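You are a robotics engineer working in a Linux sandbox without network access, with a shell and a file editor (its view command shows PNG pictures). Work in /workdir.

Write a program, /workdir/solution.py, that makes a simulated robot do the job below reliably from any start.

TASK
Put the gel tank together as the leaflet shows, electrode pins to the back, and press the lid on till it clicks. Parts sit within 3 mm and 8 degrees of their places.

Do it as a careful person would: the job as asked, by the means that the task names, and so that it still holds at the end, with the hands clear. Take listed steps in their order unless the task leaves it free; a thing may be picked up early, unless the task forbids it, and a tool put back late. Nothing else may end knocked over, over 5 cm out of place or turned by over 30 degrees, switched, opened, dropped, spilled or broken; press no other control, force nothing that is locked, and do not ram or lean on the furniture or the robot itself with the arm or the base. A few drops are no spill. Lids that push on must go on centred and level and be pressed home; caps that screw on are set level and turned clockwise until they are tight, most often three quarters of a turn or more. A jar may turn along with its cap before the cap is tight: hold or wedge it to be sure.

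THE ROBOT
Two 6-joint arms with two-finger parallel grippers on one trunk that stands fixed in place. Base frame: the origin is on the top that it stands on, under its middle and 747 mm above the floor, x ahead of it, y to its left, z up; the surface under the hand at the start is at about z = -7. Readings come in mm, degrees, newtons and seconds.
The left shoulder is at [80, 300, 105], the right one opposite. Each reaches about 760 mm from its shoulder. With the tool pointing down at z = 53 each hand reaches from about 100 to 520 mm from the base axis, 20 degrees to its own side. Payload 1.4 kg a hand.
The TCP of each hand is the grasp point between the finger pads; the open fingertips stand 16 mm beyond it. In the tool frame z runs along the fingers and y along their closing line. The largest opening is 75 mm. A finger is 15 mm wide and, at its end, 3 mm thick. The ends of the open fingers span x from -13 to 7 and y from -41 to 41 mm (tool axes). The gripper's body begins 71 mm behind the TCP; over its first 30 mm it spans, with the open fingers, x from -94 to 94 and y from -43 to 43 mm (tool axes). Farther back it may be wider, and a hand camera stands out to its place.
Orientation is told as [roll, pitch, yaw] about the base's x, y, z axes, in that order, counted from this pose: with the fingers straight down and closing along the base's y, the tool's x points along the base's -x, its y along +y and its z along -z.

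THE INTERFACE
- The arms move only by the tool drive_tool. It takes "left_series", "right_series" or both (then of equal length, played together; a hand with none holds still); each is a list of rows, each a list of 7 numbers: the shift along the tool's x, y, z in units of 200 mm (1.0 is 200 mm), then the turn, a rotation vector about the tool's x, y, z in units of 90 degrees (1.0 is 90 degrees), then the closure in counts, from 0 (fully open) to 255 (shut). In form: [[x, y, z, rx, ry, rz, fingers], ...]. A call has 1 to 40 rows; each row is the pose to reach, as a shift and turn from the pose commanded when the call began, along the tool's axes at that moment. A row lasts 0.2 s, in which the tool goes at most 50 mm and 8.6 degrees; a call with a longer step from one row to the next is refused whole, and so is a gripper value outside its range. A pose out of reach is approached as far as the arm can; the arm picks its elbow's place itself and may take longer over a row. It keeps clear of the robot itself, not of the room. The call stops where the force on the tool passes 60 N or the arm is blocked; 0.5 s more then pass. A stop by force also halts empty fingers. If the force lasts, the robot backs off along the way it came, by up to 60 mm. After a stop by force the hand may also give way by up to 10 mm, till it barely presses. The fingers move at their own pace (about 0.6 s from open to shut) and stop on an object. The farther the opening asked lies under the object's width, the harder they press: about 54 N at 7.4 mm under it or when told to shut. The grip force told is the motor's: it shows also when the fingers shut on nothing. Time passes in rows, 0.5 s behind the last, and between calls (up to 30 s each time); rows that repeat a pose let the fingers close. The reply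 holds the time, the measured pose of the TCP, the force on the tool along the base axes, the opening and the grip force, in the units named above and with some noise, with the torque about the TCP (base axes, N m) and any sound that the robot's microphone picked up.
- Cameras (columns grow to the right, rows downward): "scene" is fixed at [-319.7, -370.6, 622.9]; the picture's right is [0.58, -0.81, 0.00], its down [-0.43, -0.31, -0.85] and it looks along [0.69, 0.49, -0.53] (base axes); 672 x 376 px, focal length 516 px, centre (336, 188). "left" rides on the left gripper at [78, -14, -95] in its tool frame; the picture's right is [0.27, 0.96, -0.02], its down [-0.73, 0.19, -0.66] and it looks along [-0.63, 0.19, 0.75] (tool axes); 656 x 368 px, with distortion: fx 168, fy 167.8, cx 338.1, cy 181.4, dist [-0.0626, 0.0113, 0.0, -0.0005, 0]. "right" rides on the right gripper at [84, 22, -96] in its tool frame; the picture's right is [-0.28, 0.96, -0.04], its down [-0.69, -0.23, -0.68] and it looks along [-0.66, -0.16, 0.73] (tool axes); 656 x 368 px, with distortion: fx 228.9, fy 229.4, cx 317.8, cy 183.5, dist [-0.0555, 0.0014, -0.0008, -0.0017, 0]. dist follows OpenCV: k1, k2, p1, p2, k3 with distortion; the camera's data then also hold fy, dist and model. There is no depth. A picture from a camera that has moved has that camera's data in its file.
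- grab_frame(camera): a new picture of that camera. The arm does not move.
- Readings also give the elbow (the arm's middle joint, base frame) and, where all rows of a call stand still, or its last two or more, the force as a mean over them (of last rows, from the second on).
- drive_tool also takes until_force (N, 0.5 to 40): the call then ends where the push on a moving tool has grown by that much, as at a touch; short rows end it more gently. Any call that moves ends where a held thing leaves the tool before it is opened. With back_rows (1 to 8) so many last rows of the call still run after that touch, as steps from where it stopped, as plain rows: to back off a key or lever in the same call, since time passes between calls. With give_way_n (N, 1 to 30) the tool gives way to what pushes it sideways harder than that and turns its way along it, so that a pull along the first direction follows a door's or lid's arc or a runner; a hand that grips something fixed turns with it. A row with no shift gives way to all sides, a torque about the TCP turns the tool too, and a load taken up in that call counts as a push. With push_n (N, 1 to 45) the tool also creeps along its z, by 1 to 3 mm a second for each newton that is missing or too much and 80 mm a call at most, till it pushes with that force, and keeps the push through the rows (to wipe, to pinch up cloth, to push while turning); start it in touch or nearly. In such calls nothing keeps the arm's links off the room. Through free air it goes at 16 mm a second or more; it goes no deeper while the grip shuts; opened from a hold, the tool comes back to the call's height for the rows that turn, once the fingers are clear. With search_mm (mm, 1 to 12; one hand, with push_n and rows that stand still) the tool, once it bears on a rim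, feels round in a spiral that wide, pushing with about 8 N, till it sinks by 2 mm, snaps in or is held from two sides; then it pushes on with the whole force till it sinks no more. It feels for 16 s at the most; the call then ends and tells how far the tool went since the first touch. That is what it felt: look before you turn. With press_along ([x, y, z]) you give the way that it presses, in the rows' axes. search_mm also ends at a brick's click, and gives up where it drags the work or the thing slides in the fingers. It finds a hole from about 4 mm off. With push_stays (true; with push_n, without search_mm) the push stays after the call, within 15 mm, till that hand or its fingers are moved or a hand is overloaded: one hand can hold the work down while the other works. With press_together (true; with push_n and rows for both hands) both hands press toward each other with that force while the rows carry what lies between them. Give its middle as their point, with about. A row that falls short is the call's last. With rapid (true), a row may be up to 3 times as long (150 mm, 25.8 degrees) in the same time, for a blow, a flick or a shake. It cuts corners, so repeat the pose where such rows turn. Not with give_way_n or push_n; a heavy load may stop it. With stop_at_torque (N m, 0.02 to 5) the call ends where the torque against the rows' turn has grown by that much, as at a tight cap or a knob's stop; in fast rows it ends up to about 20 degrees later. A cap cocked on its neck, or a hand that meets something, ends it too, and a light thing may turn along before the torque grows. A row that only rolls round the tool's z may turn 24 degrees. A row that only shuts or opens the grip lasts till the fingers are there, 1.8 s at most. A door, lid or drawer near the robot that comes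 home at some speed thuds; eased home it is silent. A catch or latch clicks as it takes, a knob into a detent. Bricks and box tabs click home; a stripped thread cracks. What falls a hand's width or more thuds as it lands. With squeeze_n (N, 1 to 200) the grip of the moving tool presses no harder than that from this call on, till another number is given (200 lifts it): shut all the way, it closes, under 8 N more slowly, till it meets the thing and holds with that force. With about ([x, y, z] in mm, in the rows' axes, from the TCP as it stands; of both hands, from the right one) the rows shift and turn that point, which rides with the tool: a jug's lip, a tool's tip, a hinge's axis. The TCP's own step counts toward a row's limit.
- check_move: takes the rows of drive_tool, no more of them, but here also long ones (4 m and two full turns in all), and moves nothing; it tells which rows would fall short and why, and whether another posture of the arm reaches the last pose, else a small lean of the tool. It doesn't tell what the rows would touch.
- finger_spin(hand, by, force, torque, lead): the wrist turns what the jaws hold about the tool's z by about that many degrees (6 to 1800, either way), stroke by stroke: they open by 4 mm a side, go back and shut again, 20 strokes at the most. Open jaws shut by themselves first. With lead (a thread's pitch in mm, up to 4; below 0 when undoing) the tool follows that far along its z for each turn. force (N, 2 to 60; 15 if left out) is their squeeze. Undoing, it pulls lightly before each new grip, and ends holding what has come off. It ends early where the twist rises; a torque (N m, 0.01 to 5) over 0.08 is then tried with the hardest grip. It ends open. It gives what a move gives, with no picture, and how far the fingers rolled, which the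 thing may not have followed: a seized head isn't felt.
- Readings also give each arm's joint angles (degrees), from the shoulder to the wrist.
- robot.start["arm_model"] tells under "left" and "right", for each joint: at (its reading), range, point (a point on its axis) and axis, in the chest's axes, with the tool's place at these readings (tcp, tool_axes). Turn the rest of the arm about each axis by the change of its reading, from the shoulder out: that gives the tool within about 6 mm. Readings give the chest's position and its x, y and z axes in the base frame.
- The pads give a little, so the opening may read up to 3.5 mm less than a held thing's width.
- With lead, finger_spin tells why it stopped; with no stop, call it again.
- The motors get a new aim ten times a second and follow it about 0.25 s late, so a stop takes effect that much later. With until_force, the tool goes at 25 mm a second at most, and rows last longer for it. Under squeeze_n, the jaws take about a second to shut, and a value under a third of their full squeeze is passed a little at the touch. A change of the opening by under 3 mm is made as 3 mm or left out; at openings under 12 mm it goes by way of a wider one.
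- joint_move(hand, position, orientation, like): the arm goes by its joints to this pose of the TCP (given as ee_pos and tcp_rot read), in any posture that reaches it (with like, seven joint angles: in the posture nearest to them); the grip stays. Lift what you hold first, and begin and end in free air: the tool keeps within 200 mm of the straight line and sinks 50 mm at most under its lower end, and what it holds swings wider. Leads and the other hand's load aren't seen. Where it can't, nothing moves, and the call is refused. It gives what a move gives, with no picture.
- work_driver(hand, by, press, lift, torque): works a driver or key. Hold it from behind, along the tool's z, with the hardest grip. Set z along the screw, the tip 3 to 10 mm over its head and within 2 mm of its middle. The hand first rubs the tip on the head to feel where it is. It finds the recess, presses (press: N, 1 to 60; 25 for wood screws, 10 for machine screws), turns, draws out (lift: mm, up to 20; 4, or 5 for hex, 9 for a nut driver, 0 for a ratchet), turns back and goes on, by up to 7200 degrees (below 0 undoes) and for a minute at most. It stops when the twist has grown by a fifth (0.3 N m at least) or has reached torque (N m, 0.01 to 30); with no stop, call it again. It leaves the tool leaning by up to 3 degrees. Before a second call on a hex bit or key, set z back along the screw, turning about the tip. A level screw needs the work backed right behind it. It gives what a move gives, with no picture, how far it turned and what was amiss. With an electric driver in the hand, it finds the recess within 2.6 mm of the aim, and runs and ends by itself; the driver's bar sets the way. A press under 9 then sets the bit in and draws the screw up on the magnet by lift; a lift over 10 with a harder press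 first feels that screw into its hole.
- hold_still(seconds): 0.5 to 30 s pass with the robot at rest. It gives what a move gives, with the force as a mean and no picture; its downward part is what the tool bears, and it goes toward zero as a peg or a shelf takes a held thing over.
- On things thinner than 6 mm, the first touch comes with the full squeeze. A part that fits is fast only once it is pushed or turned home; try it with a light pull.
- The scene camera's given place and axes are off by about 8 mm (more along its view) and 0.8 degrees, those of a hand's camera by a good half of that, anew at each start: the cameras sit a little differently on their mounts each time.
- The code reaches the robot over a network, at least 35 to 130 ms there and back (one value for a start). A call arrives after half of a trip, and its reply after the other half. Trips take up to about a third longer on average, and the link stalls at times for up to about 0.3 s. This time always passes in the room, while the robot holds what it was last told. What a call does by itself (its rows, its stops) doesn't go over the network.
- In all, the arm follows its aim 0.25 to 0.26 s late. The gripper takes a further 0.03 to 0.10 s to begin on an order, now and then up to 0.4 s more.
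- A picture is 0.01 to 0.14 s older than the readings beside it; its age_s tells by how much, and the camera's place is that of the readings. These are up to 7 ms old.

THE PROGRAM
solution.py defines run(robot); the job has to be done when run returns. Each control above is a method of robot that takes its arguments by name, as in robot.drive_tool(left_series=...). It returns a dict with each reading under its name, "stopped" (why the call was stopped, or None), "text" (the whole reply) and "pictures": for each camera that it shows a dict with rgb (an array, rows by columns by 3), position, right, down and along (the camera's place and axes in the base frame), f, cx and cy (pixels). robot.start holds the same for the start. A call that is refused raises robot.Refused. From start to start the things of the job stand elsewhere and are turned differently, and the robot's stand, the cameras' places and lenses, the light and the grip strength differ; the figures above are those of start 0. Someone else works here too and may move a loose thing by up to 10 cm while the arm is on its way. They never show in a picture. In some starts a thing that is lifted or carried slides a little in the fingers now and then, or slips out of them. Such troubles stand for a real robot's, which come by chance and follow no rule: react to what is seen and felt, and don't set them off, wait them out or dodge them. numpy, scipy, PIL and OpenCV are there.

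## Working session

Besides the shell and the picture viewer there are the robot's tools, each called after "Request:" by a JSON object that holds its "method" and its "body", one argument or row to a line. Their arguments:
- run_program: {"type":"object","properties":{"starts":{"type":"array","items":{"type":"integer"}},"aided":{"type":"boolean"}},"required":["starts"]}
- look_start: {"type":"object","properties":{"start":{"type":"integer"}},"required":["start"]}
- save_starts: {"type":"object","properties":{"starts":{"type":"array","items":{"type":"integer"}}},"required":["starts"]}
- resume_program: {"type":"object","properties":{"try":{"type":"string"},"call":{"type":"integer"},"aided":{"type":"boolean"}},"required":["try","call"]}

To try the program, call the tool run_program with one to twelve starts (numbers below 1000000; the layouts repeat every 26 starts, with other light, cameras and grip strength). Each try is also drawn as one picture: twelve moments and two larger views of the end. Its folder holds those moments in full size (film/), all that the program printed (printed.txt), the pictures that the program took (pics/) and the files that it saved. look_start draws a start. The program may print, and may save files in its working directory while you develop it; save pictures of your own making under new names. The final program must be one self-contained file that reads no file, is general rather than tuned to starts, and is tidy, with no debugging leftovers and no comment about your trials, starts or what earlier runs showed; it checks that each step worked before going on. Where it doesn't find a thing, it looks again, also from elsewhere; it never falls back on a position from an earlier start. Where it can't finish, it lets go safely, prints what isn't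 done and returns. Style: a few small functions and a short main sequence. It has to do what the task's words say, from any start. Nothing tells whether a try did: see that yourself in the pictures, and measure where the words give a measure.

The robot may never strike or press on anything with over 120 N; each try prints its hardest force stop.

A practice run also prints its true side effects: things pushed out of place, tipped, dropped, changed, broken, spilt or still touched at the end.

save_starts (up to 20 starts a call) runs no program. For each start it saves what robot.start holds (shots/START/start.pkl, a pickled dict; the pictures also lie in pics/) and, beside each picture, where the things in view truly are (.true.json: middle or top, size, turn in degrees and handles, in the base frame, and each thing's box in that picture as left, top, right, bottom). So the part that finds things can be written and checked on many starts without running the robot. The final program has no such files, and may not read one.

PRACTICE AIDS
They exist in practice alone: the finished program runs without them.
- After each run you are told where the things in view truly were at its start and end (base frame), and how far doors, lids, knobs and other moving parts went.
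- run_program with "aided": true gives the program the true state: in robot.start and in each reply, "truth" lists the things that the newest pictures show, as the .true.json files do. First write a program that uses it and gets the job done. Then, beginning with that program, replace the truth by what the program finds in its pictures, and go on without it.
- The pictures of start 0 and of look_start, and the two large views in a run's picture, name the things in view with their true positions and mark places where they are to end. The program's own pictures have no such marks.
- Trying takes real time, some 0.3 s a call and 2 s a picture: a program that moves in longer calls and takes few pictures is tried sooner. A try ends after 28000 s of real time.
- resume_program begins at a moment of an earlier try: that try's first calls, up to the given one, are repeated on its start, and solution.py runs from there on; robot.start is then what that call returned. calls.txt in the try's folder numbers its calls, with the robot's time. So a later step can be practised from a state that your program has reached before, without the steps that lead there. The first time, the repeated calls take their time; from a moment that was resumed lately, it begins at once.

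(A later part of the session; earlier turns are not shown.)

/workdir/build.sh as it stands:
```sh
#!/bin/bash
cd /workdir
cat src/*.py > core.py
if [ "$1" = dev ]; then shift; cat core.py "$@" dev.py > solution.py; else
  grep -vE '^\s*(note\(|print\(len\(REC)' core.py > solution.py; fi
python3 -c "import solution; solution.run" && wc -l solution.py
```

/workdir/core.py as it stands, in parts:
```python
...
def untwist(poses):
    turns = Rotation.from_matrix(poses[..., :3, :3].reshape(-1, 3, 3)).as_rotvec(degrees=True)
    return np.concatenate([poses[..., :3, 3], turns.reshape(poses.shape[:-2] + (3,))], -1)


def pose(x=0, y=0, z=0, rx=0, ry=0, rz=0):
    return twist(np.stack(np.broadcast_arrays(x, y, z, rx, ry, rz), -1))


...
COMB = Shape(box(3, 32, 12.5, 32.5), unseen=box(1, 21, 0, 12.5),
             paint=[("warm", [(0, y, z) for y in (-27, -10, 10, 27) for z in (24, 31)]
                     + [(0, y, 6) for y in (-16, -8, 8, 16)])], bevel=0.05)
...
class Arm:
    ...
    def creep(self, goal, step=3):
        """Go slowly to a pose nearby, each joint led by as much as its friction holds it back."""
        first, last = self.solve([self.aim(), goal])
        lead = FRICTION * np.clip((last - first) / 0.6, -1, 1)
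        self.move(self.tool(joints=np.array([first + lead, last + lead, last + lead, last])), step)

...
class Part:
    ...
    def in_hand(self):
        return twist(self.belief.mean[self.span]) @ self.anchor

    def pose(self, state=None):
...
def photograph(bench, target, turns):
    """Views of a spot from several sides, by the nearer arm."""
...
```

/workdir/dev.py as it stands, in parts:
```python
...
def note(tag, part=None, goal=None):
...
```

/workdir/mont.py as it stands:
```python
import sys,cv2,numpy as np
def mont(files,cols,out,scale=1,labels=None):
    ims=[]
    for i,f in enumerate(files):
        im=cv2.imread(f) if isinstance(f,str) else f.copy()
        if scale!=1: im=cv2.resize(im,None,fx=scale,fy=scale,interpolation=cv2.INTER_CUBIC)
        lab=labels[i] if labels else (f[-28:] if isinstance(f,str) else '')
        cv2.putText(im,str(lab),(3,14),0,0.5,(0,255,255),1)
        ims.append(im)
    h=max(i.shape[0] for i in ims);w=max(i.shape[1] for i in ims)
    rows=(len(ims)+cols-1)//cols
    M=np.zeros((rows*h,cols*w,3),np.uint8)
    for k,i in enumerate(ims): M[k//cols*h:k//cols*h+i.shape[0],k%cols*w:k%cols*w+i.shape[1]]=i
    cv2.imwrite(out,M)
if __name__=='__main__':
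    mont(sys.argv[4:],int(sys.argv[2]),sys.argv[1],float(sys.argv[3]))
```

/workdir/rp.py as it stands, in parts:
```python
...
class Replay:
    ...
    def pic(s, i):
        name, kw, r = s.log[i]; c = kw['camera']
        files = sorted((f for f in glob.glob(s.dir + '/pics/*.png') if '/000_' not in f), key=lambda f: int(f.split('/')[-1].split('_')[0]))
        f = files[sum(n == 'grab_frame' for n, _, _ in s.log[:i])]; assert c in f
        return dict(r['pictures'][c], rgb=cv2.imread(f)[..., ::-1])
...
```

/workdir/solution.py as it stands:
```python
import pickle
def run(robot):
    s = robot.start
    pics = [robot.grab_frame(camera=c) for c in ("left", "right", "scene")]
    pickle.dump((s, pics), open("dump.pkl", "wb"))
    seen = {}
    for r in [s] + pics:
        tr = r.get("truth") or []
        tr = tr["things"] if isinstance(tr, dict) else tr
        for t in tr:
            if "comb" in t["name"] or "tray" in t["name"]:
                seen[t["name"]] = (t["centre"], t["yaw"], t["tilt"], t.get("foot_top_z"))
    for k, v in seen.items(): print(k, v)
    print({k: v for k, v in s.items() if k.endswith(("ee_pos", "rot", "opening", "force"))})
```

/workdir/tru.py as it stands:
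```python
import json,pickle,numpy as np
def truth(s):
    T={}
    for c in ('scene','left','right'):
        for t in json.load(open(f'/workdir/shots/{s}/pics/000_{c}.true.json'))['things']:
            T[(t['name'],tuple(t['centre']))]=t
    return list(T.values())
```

View /workdir/v/a.png

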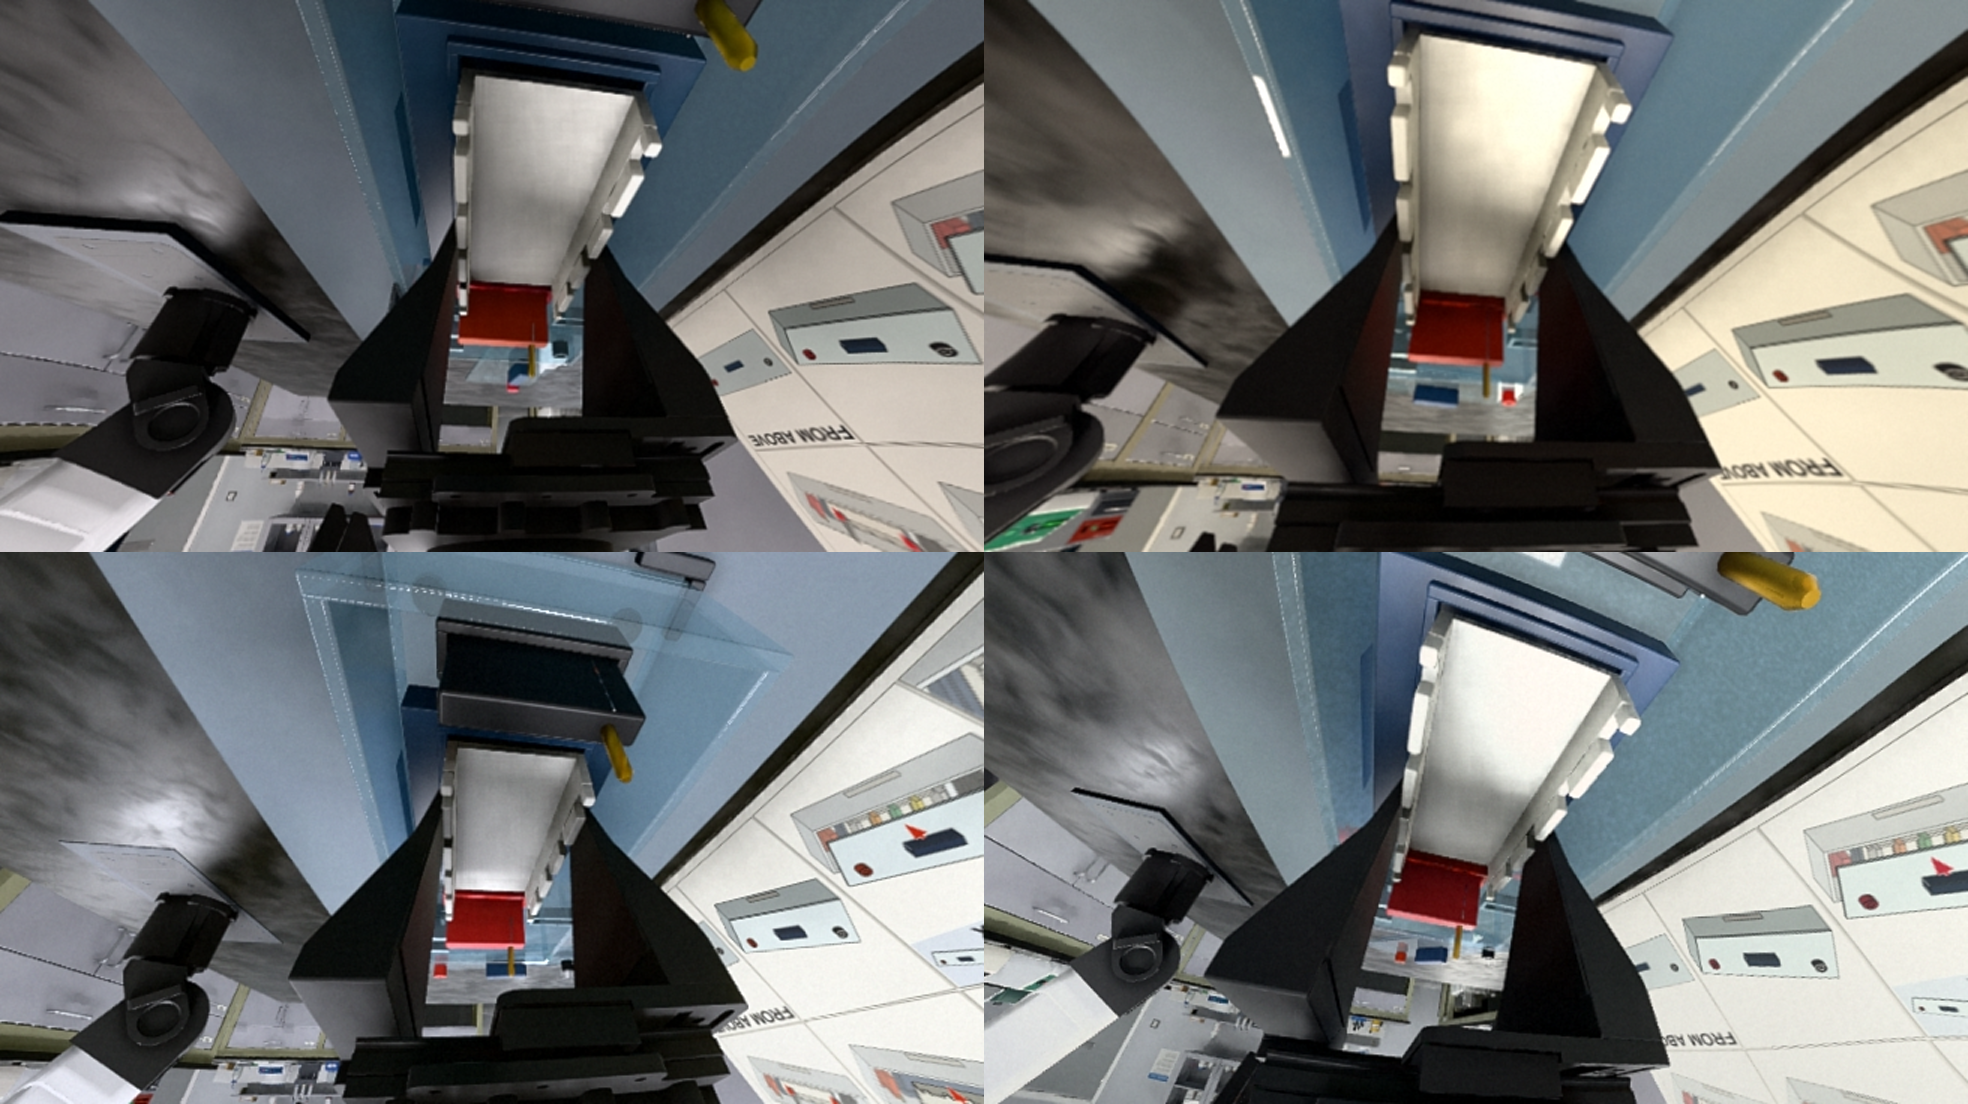

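```bash
cd /workdir && cat > t28.py <<'E'
from rp import *
ims=[]
for run,i,(x0,y0) in (('021_start15',499,(360,30)),('024_start114',152,(340,20)),('024_start110',144,(350,60))):
    im=Replay(run).pic(i)['rgb'][...,::-1]
    ims.append(im[y0:y0+170,x0:x0+110].copy())
mont(ims,3,'v/a.png',6)
E
python3 t28.py
```

```text
(no output)
```

View /workdir/v/a.png

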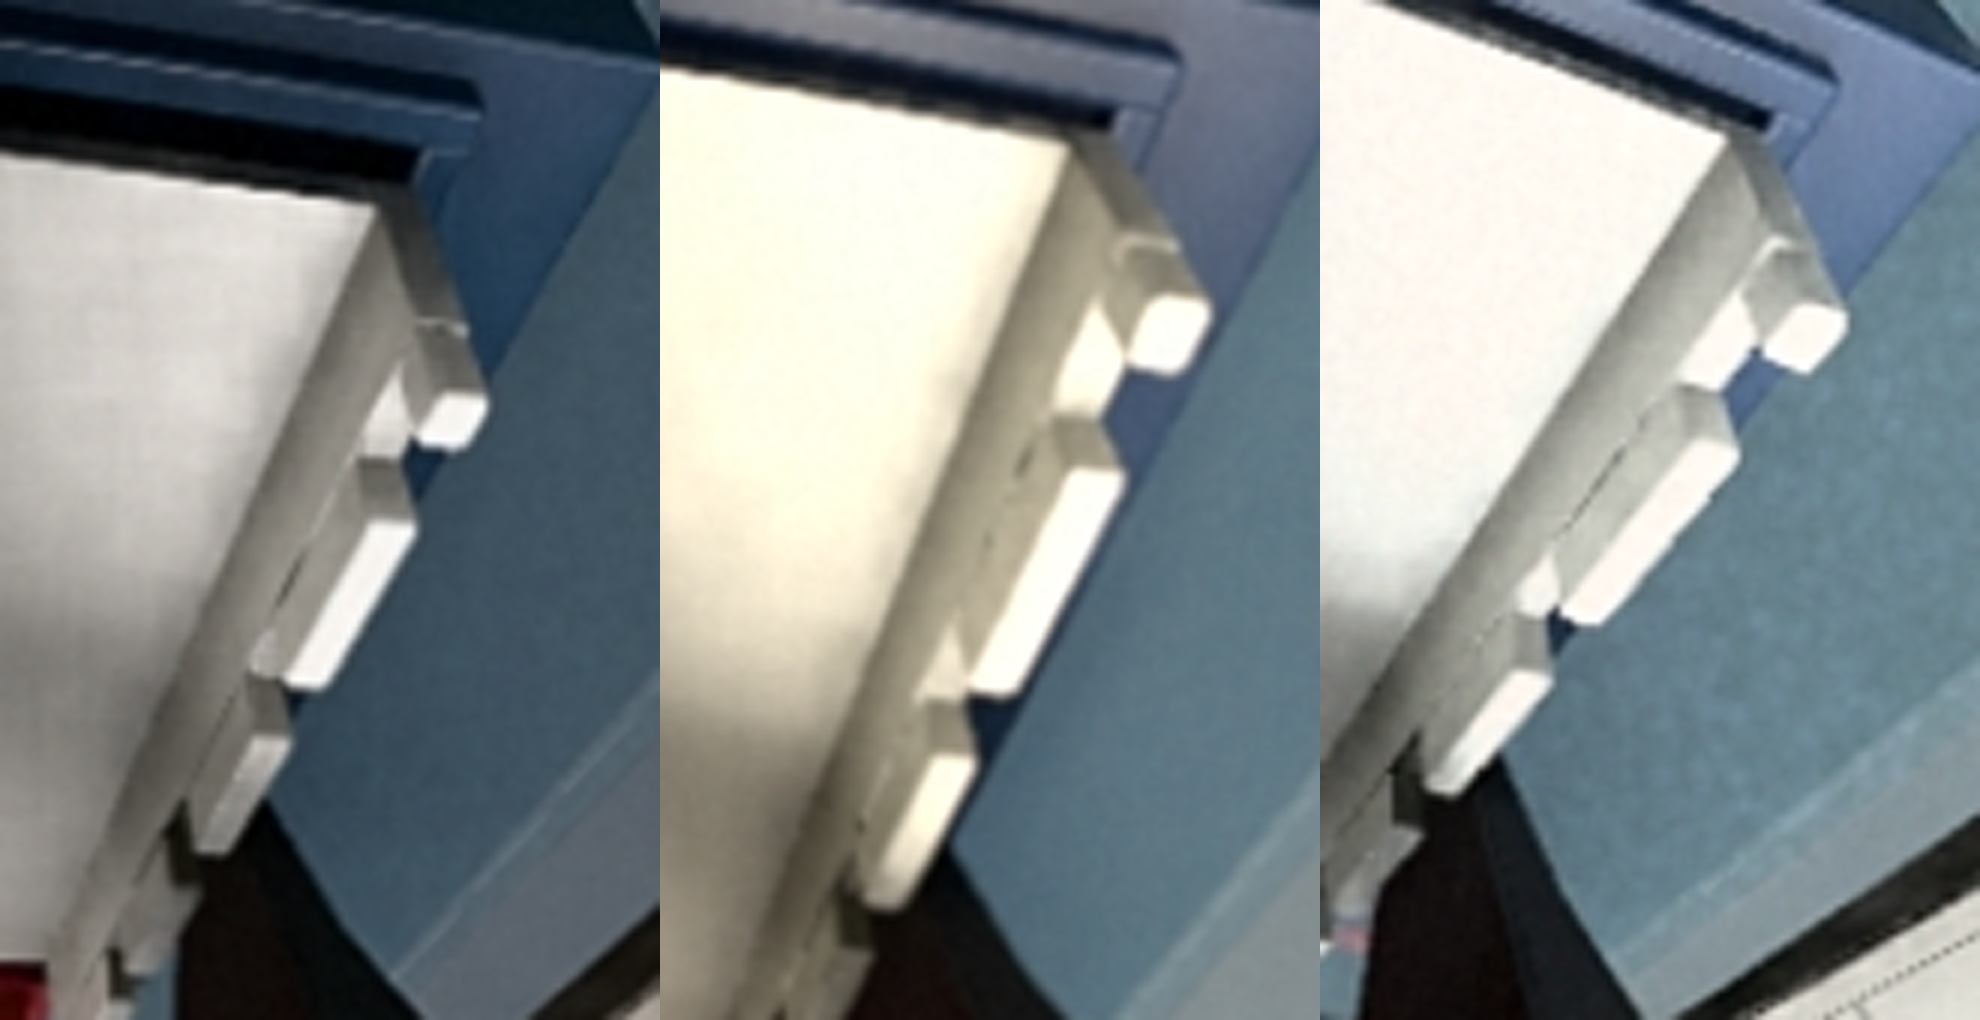

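```bash
cd /workdir && cat > t28.py <<'E'
from rp import *
ims=[]
for run,i,(x0,y0) in (('019_start57',273,(280,145)),('021_start21',504,(240,135)),('021_start7',456,(280,135)),('021_start7',460,(280,135))):
    im=Replay(run).pic(i)['rgb'][...,::-1]
    ims.append(im[y0:y0+70,x0:x0+115].copy())
mont(ims,2,'v/a.png',8)
E
python3 t28.py
```

```text
(no output)
```

View /workdir/v/a.png

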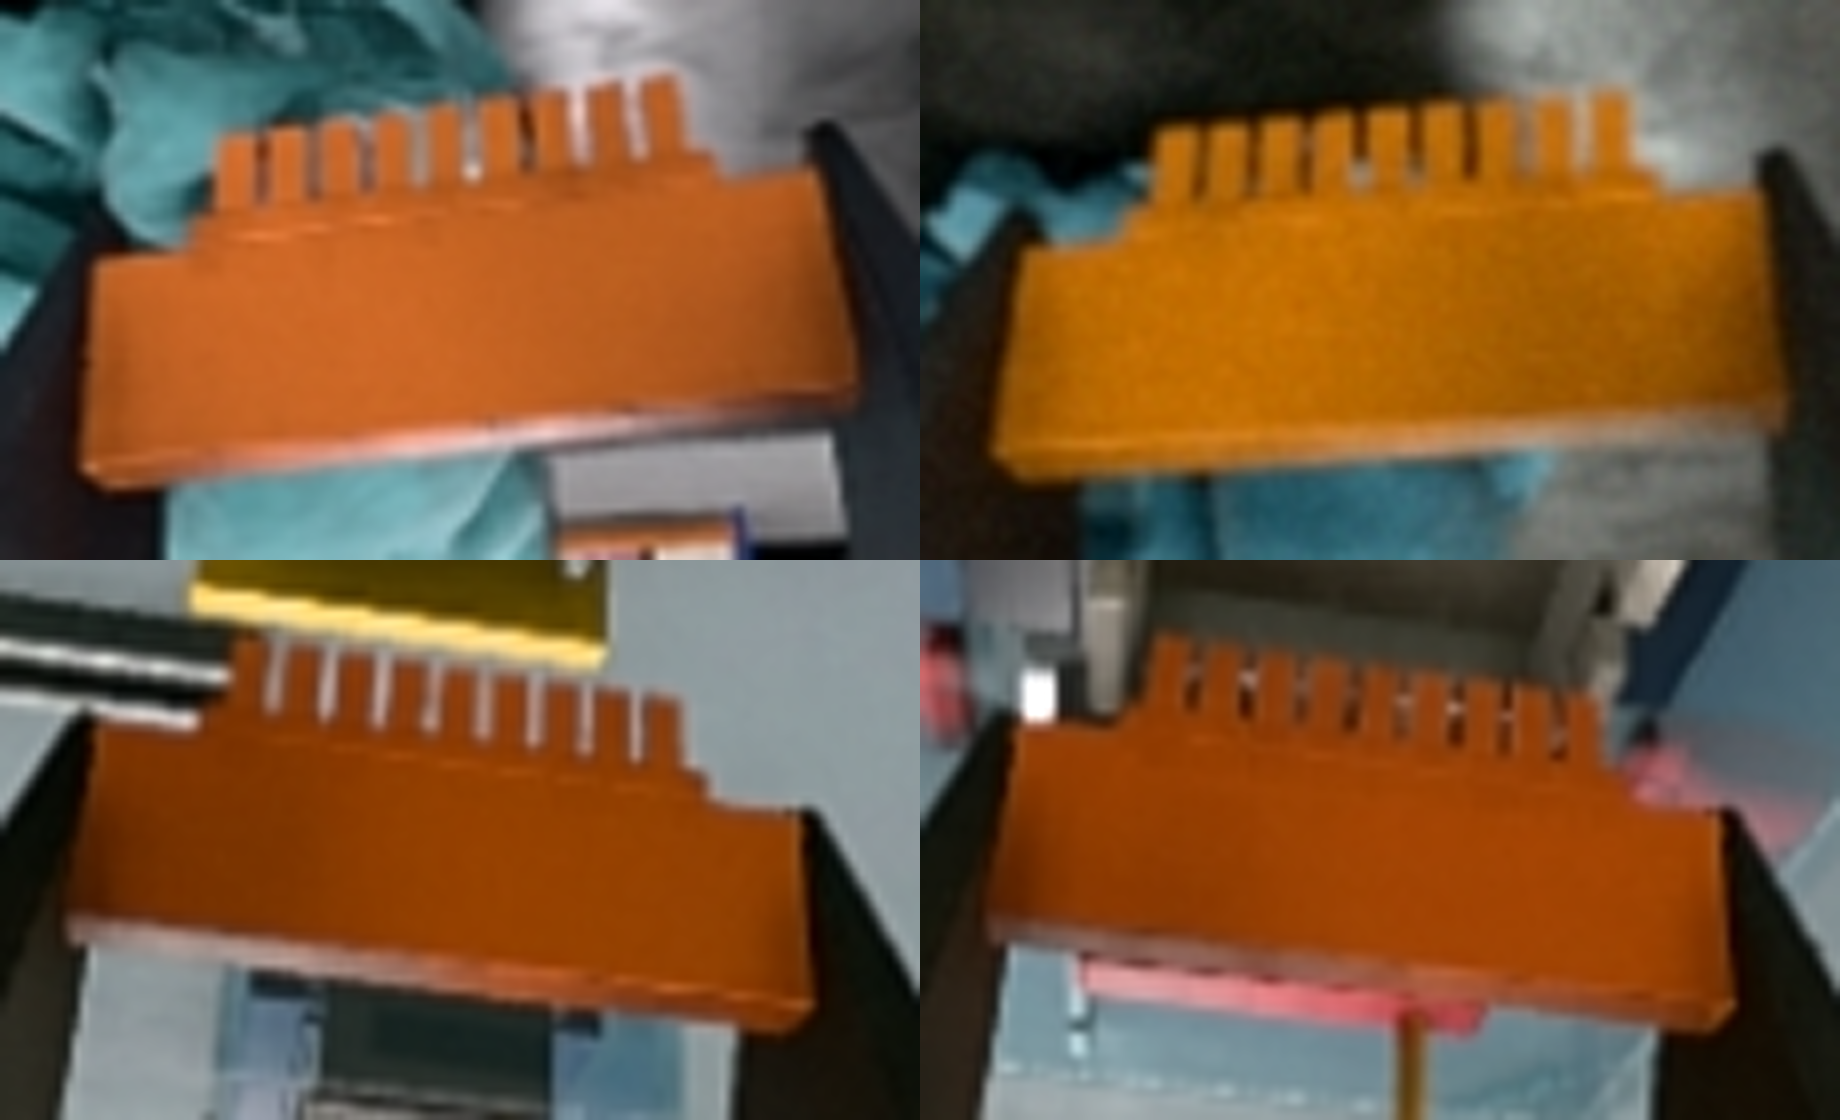

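```bash
cd /workdir; cat ex8.py; cat t2.py; cat ed.py; grep -h "down -3" runs/0{16,19,22,24}_*/notes.txt | grep comb | sed -E 's/.*at \[([^]]*)\].*/\1/' | python3 -c "
import sys,numpy as np
a=np.array([[float(x) for x in l.split()] for l in sys.stdin]);np.set_printoptions(precision=2,suppress=True)
print(len(a),a.mean(0),a.std(0));print(np.sort(a[:,2]))"
```

```text
# recovery experiment: electrodes, tray and lid are let fall once; gates and combs are skipped
_pick, _fit, _dropped = pick, fit, set()
def pick(bench, part, arm, grasp):
    if id(part) in _dropped:
        return _pick(bench, part, arm, grasp)
    _dropped.add(id(part)); r = bench.robot.start
    rng = np.random.default_rng(len(_dropped) + int(abs(r['left_ee_pos'][0] * 977 + r['right_ee_pos'][2] * 131 + r['pictures']['left']['f'] * 50)))
    goal = plan(bench, part, part.homes[-1])[0].goal
    reach(bench, part, arm, grasp); arm.set_jaws(0); part.hold(arm, grasp)
    up = between(arm.aim(), arm.rise(arm.aim())[-1], 10)
    path = up + between(up[-1], arm.rise(goal @ inv(part.in_hand()))[-1], 10)
    arm.move(path[:rng.integers(7, 15) if part in bench.electrodes else rng.integers(4, 9)], 20)
    arm.set_jaws(min(arm.opening + 6, WIDEST)); arm.move([arm.eased(pose(z=40) @ arm.aim())]); arm.set_jaws(0)
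    raise Trouble(f'DROP {part.name}')
def fit(bench, part, seat):
    if part.shape in (GATE, COMB): return
    try: _fit(bench, part, seat)
    except Trouble as e:
        print(len(REC.log), 'GAVE UP', e); withdraw(bench)
import sys,time
from rp import *
from tru import truth
class R: pass
def fake(s,err=0):
    r=R(); r.start=pickle.load(open(f'shots/{s}/start.pkl','rb')); b=Bench(r)
    K,sc,T=kit_truth(truth(s))
    if err: b.belief.mean=np.random.default_rng(s+err).multivariate_normal(b.belief.mean,b.belief.cov*0.7)
    b.belief.mean[b.kit]=untwist(inv(pose(x=350,z=3))@K@pose(rz=90)); b.belief.mean[b.scale]=sc-0.97
    g=iter(b.gates)
    for n,x,y,z,yaw,t in T:
        p=b.electrodes['red' in n] if 'electrode' in n else b.tray if 'tray' in n else b.lid if 'lid' in n else next(g) if 'gate' in n else b.combs['ygo'.index(n[0])]
        p.lay(pose(x,y,z,rz=yaw))
    return b,K
def desc(l,at):
    g=l.grasp; t=l.goal@g.pose; t0=at@g.pose
    return f"{l.arm.name[0]}w{g.width:.0f}L{tilt(g.pose):.0f}s{l.arm.slack(pose(z=25)@t0):.0f}/{l.arm.slack(pose(z=25)@t):.0f}"
if __name__=='__main__':
  for s in range(int(sys.argv[1]),int(sys.argv[2])):
    b,K=fake(s,int(sys.argv[3])); out=[]; t=time.time()
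    jobs=[(b.electrodes[0],pose(-92,0,9)),(b.electrodes[1],pose(92,0,9)),(b.tray,pose(0,0,26))]+[(g,pose(x,0,30.3)) for g,x in zip(b.gates,GATE_NOTCHES)]+[(g,pose(x,0,31.5)) for g,x in zip(b.combs,COMB_NOTCHES)]+[(b.lid,pose(0,0,60.3))]
    for p,seat in jobs:
        try:
            if p.anchor is None: out.append('-'); p.lay(seat); continue
            L=plan(b,p,seat); at=[p.pose()]+[l.goal for l in L]; out.append('+'.join(desc(l,a) for l,a in zip(L,at)))
        except Trouble as e: out.append('NONE')
        p.lay(seat)
    print(s,K[:2,3],' '.join(out),'t%.0f'%(time.time()-t),flush=True)
def sub(f,a,b,c=1):
    import glob
    f=glob.glob(f'/workdir/src/{f}_*.py')[0] if isinstance(f,int) else f
    s=open(f).read(); assert a in s,(f,a); open(f,'w').write(s.replace(a,b,c))
def cut(f,a,b,new):
    import glob
    f=glob.glob(f'/workdir/src/{f}_*.py')[0] if isinstance(f,int) else f
    s=open(f).read(); i=s.index(a); j=s.index(b,i+1) if b else len(s); open(f,'w').write(s[:i]+new+s[j:])
78 [-0.05  0.12  0.86  0.09 -0.07 -0.02] [0.62 0.63 1.22 0.22 0.32 0.11]
[-0.7 -0.4 -0.4 -0.4 -0.4 -0.3 -0.3 -0.2 -0.2 -0.2 -0.2 -0.1 -0.1 -0.1
 -0.1 -0.1 -0.   0.  -0.   0.1  0.1  0.1  0.2  0.2  0.2  0.2  0.3  0.3
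  0.3  0.3  0.3  0.3  0.4  0.4  0.4  0.4  0.4  0.4  0.4  0.4  0.4  0.4
  0.4  0.5  0.5  0.5  0.6  0.6  0.6  0.7  0.7  0.7  0.7  0.8  0.8  0.8
  0.8  0.9  0.9  0.9  1.   1.1  1.5  2.4  2.8  2.9  3.   3.1  3.1  3.1
  3.2  3.2  3.3  3.5  3.6  3.6  3.7  3.7]
```

```bash
cd /workdir && grep -n "comb" runs/024_start110/notes.txt | grep -v sighting | sed -E 's/ +/ /g; s/\[ /[/g' | cut -c1-150 | head -50
```

```text
116:215 plan [('left', 6, 15, array([26.0, 0.1]))] comb sc 0 at [-269.8 -30.2 5.7 -0.1 0.1 -0.2] op 74.7 F [-0.6 -0.5 -0.9]
117:218 sight comb sc 0.83 at [-270.0 -29.8 5.7 -0.0 0.2 -0.0] op 75.0 F [-3.0 1.8 -1.2]
118:222 sight comb sc 0.86 at [-269.9 -29.7 5.6 0.0 -0.0 -0.1] op 23.7 F [-0.9 -0.5 -0.7]
120:225 sight comb sc 0.83 at [-269.9 -29.6 5.5 0.1 -0.1 -0.1] op 23.7 F [-2.1 0.9 -0.6]
121:227 sight comb sc 0.88 at [-270.0 -29.7 5.9 -0.4 -0.3 -0.2] op 5.1 F [-0.4 0.3 -0.0] hand [-0.3 0.0 -0.2 0.2 0.5 0.1]
122:230 sight comb sc 0.71 at [-268.2 -30.4 95.9 -1.0 -0.2 -0.2] op 4.8 F [-1.6 1.4 -2.6] hand [-0.3 -0.0 -0.1 0.4 0.6 -0.0]
123:232 sight comb sc 0.84 at [24.8 -0.2 101.3 1.1 -1.9 0.0] op 4.8 F [-2.1 4.5 -2.0] hand [-0.3 -0.0 -0.1 0.5 0.5 -0.1]
124:234 sight comb sc 0.77 at [26.1 0.6 63.4 -0.0 -0.2 0.2] op 4.8 F [2.1 -1.8 1.0] hand [-0.3 -0.0 -0.0 0.5 0.5 -0.2]
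125:236 sight comb sc 0.75 at [26.1 -0.7 58.5 -0.0 0.0 0.2] op 4.8 F [-0.3 0.3 -0.5] hand [-0.3 -0.0 0.0 0.5 0.5 -0.3]
126:238 sight comb sc 0.78 at [26.8 -0.0 56.2 0.1 0.1 0.2] op 4.8 F [0.9 -1.4 0.7] hand [-0.3 -0.0 0.1 0.5 0.4 -0.4]
127:240 sight comb sc 0.81 at [26.4 0.0 59.6 -0.1 -0.0 0.3] op 4.8 F [-2.1 3.6 -1.4] hand [-0.3 -0.0 0.1 0.4 0.4 -0.4]
128:241 down 18 creep comb sc 0.81 at [-0.2 -0.4 15.9 -0.0 0.0 -0.0] op 4.8 F [0.1 0.3 -0.8] hand [-0.3 -0.0 0.1 0.4 0.4 -0.4]
129:242 down 10 creep comb sc 0.81 at [0.6 0.4 9.3 0.1 -0.1 -0.1] op 4.8 F [1.5 -1.5 0.9] hand [-0.3 -0.0 0.1 0.4 0.4 -0.4]
130:243 down 2 creep comb sc 0.81 at [-0.1 0.0 -0.2 -0.0 0.0 -0.1] op 4.8 F [-0.1 -1.4 1.4] hand [-0.3 -0.0 0.1 0.4 0.4 -0.4]
131:244 down -3 creep comb sc 0.81 at [-0.2 0.1 -0.2 0.2 -0.2 -0.0] op 4.8 F [1.3 -2.6 3.5] hand [-0.3 -0.0 0.1 0.4 0.4 -0.4]
133:250 sight comb sc 0.82 at [26.0 -0.3 31.3 0.0 -0.0 0.2] op 75.0 F [-0.4 0.5 -0.4]
134:250 placed comb sc 0.82 at [-0.0 -0.4 -0.2 0.0 -0.0 0.1] op 75.0 F [-0.4 0.5 -0.4]
135:250 plan [('left', 6, 15, array([-0.1, 0.0]))] comb sc 0 at [-303.9 -29.4 5.3 0.5 1.6 0.0] op 75.0 F [-0.4 0.5 -0.4]
136:252 sight comb sc 0.75 at [-303.5 -29.3 5.3 0.4 1.1 -0.4] op 75.0 F [2.1 -1.0 0.1]
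137:256 sight comb sc 0.73 at [-303.3 -29.2 5.3 0.4 0.6 -0.3] op 23.7 F [-1.2 0.4 -0.4]
139:259 sight comb sc 0.75 at [-303.2 -29.2 5.3 0.3 0.4 -0.2] op 23.7 F [-5.5 0.0 -1.6]
140:261 sight comb sc 0.72 at [-302.5 -28.8 5.7 1.0 -0.2 -0.4] op 4.8 F [-0.4 0.1 -0.3] hand [-0.3 -0.0 -0.2 0.2 -0.7 -0.1]
141:264 sight comb sc 0.8 at [-302.3 -29.2 96.4 0.7 -0.3 -0.5] op 4.8 F [-0.6 0.3 -2.2] hand [-0.3 0.0 -0.2 0.4 -0.9 -0.1]
142:266 sight comb sc 0.81 at [-1.8 1.8 101.7 0.3 -0.6 0.5] op 4.8 F [-0.6 1.1 -0.4] hand [-0.4 0.1 -0.3 0.5 -1.0 -0.2]
143:268 sight comb sc 0.75 at [-0.3 2.5 58.4 -0.5 0.1 0.6] op 4.8 F [2.6 -2.9 1.4] hand [-0.4 0.1 -0.3 0.6 -1.1 -0.3]
144:270 sight comb sc 0.77 at [0.0 0.5 59.7 0.0 -0.3 0.4] op 4.8 F [-1.9 2.0 -1.7] hand [-0.4 0.1 -0.3 0.6 -1.1 -0.4]
145:272 sight comb sc 0.76 at [-0.0 -0.1 56.6 -0.1 -0.1 0.4] op 4.8 F [0.8 -1.1 0.0] hand [-0.4 0.2 -0.3 0.7 -1.1 -0.5]
146:273 down 18 creep comb sc 0.76 at [-0.4 0.1 18.1 -0.2 0.0 0.1] op 4.8 F [-5.6 6.8 -4.0] hand [-0.4 0.2 -0.3 0.7 -1.1 -0.5]
147:274 down 10 creep comb sc 0.76 at [-0.1 -0.2 8.9 -0.2 0.0 0.1] op 4.8 F [-0.8 1.6 -0.4] hand [-0.4 0.2 -0.3 0.7 -1.1 -0.5]
148:275 down 2 creep comb sc 0.76 at [0.8 -0.3 1.0 -0.1 -0.1 0.0] op 4.8 F [0.9 -1.4 0.1] hand [-0.4 0.2 -0.3 0.7 -1.1 -0.5]
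149:276 down -3 creep comb sc 0.76 at [0.3 0.6 0.4 0.0 -0.2 0.0] op 4.8 F [2.3 -3.4 4.2] hand [-0.4 0.2 -0.3 0.7 -1.1 -0.5]
151:282 sight comb sc 0.77 at [0.2 -0.5 31.3 0.2 -0.0 0.6] op 75.0 F [2.5 -2.9 1.8]
152:282 placed comb sc 0.77 at [0.3 -0.6 -0.2 0.2 -0.0 0.3] op 75.0 F [2.5 -2.9 1.8]
153:282 plan [('left', 6, 10, array([-25.8, -0.9]))] comb sc 0 at [-237.0 -30.0 5.5 0.1 0.3 -0.2] op 75.0 F [2.5 -2.9 1.8]
154:284 sight comb sc 0.79 at [-236.9 -29.7 5.5 0.1 0.3 -0.0] op 75.0 F [1.3 -1.4 1.4]
155:288 sight comb sc 0.85 at [-236.8 -29.6 5.5 0.2 0.1 -0.1] op 23.7 F [-0.6 0.9 0.4]
157:291 sight comb sc 0.88 at [-236.8 -29.5 5.4 0.2 0.1 -0.1] op 23.7 F [-1.2 1.4 -1.0]
158:293 sight comb sc 0.86 at [-236.3 -29.0 6.3 0.6 -0.6 0.2] op 5.1 F [-1.3 0.8 -0.2] hand [-0.7 0.1 -0.5 0.3 -0.4 -0.2]
159:296 sight comb sc 0.85 at [-236.5 -30.1 96.9 0.7 -0.4 0.1] op 4.8 F [-0.8 0.9 -2.4] hand [-0.8 0.1 -0.4 0.3 -0.8 -0.1]
160:298 sight comb sc 0.81 at [-26.4 -1.2 100.7 0.9 -0.9 0.3] op 4.8 F [-4.8 5.6 -3.0] hand [-0.9 0.1 -0.4 0.3 -1.0 -0.1]
161:300 sight comb sc 0.85 at [-25.2 -1.2 62.1 0.2 -0.0 0.5] op 4.8 F [1.4 -1.1 1.0] hand [-0.9 0.1 -0.4 0.2 -1.1 -0.1]
162:302 sight comb sc 0.85 at [-25.2 -2.1 59.2 0.1 -0.2 0.2] op 4.8 F [-1.1 1.8 -0.8] hand [-0.9 0.1 -0.4 0.1 -1.2 -0.2]
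163:304 sight comb sc 0.86 at [-26.3 -1.0 57.9 0.1 -0.0 0.3] op 4.8 F [-3.0 2.0 -0.2] hand [-0.9 0.1 -0.4 0.1 -1.3 -0.2]
164:305 down 18 creep comb sc 0.86 at [-0.2 -0.4 16.5 0.0 -0.0 -0.0] op 4.8 F [-1.1 2.3 -1.1] hand [-0.9 0.1 -0.4 0.1 -1.3 -0.2]
165:306 down 10 creep comb sc 0.86 at [-0.7 -0.6 8.2 -0.1 0.1 0.0] op 4.8 F [-1.6 1.4 -0.3] hand [-0.9 0.1 -0.4 0.1 -1.3 -0.2]
166:307 down 2 creep comb sc 0.86 at [0.3 0.4 3.0 0.2 -0.2 -0.0] op 4.8 F [-0.6 1.5 0.3] hand [-0.9 0.1 -0.4 0.1 -1.3 -0.2]
167:308 down -3 creep comb sc 0.86 at [0.7 0.7 0.7 0.4 -0.4 -0.1] op 4.8 F [0.0 -0.9 2.9] hand [-0.9 0.1 -0.4 0.1 -1.3 -0.2]
169:314 sight comb sc 0.84 at [-25.4 -0.6 31.4 0.2 -0.3 0.4] op 74.4 F [0.8 -1.3 0.6]
170:314 placed comb sc 0.84 at [0.4 0.3 -0.1 0.2 -0.3 0.1] op 74.4 F [0.8 -1.3 0.6]
```

```bash
cd /workdir && cat > ex9.py <<'E'

# sway experiment + pictures after each release
_place, _release = place, release
VAR = dict(A=[(3, 2), (-3, 1), (3, 0), (-3, -1), (0, -2)], B=[(3, 0), (-3, 0), (0, -2)], C=[(4.5, 0), (-4.5, 0), (0, -2)], D=[(2, 1), (-2, 1), (0, -2)])
def place(bench, part, goal):
    _place(bench, part, goal)
    if part.shape is not COMB or goal[2, 3] < 20: return
    def go(y, z): part.arm.creep(pose(0, y, z) @ goal @ inv(part.in_hand()))
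    def st(): return '%5.1f %4.1f' % tuple((part.pose() - goal)[1:3, 3])
    def stick(y): go(0, 7); go(y, 7); go(y, 2); go(y, -3)
    note('EXP first ' + st())
    for name, steps in VAR.items():
        for y in (-2.4, 2.4):
            stick(y); s = st() + ' |'
            for step in steps: go(*step); s += ' ' + st() + ','
            note(f'EXP {name} {y} {s}')
    k = bench.combs.index(part)
    if k != 1:
        stick(2.4 * (1 - k)); note('EXP left ' + st())
def release(bench, part, goal):
    _release(bench, part, goal)
    note('VIEWS', part, goal)
    photograph(bench, goal[:2, 3], (-60, 0, 60))
def is_seated(part, seat):
    misses = untwist(inv(seat @ pose(rz=part.turns)) @ part.pose())
    return not part.arm and any(norm(miss[:3]) < 8 and norm(miss[3:]) < 12 for miss in misses)
E
./build.sh dev ex9.py
```

```text
1526 solution.py
```

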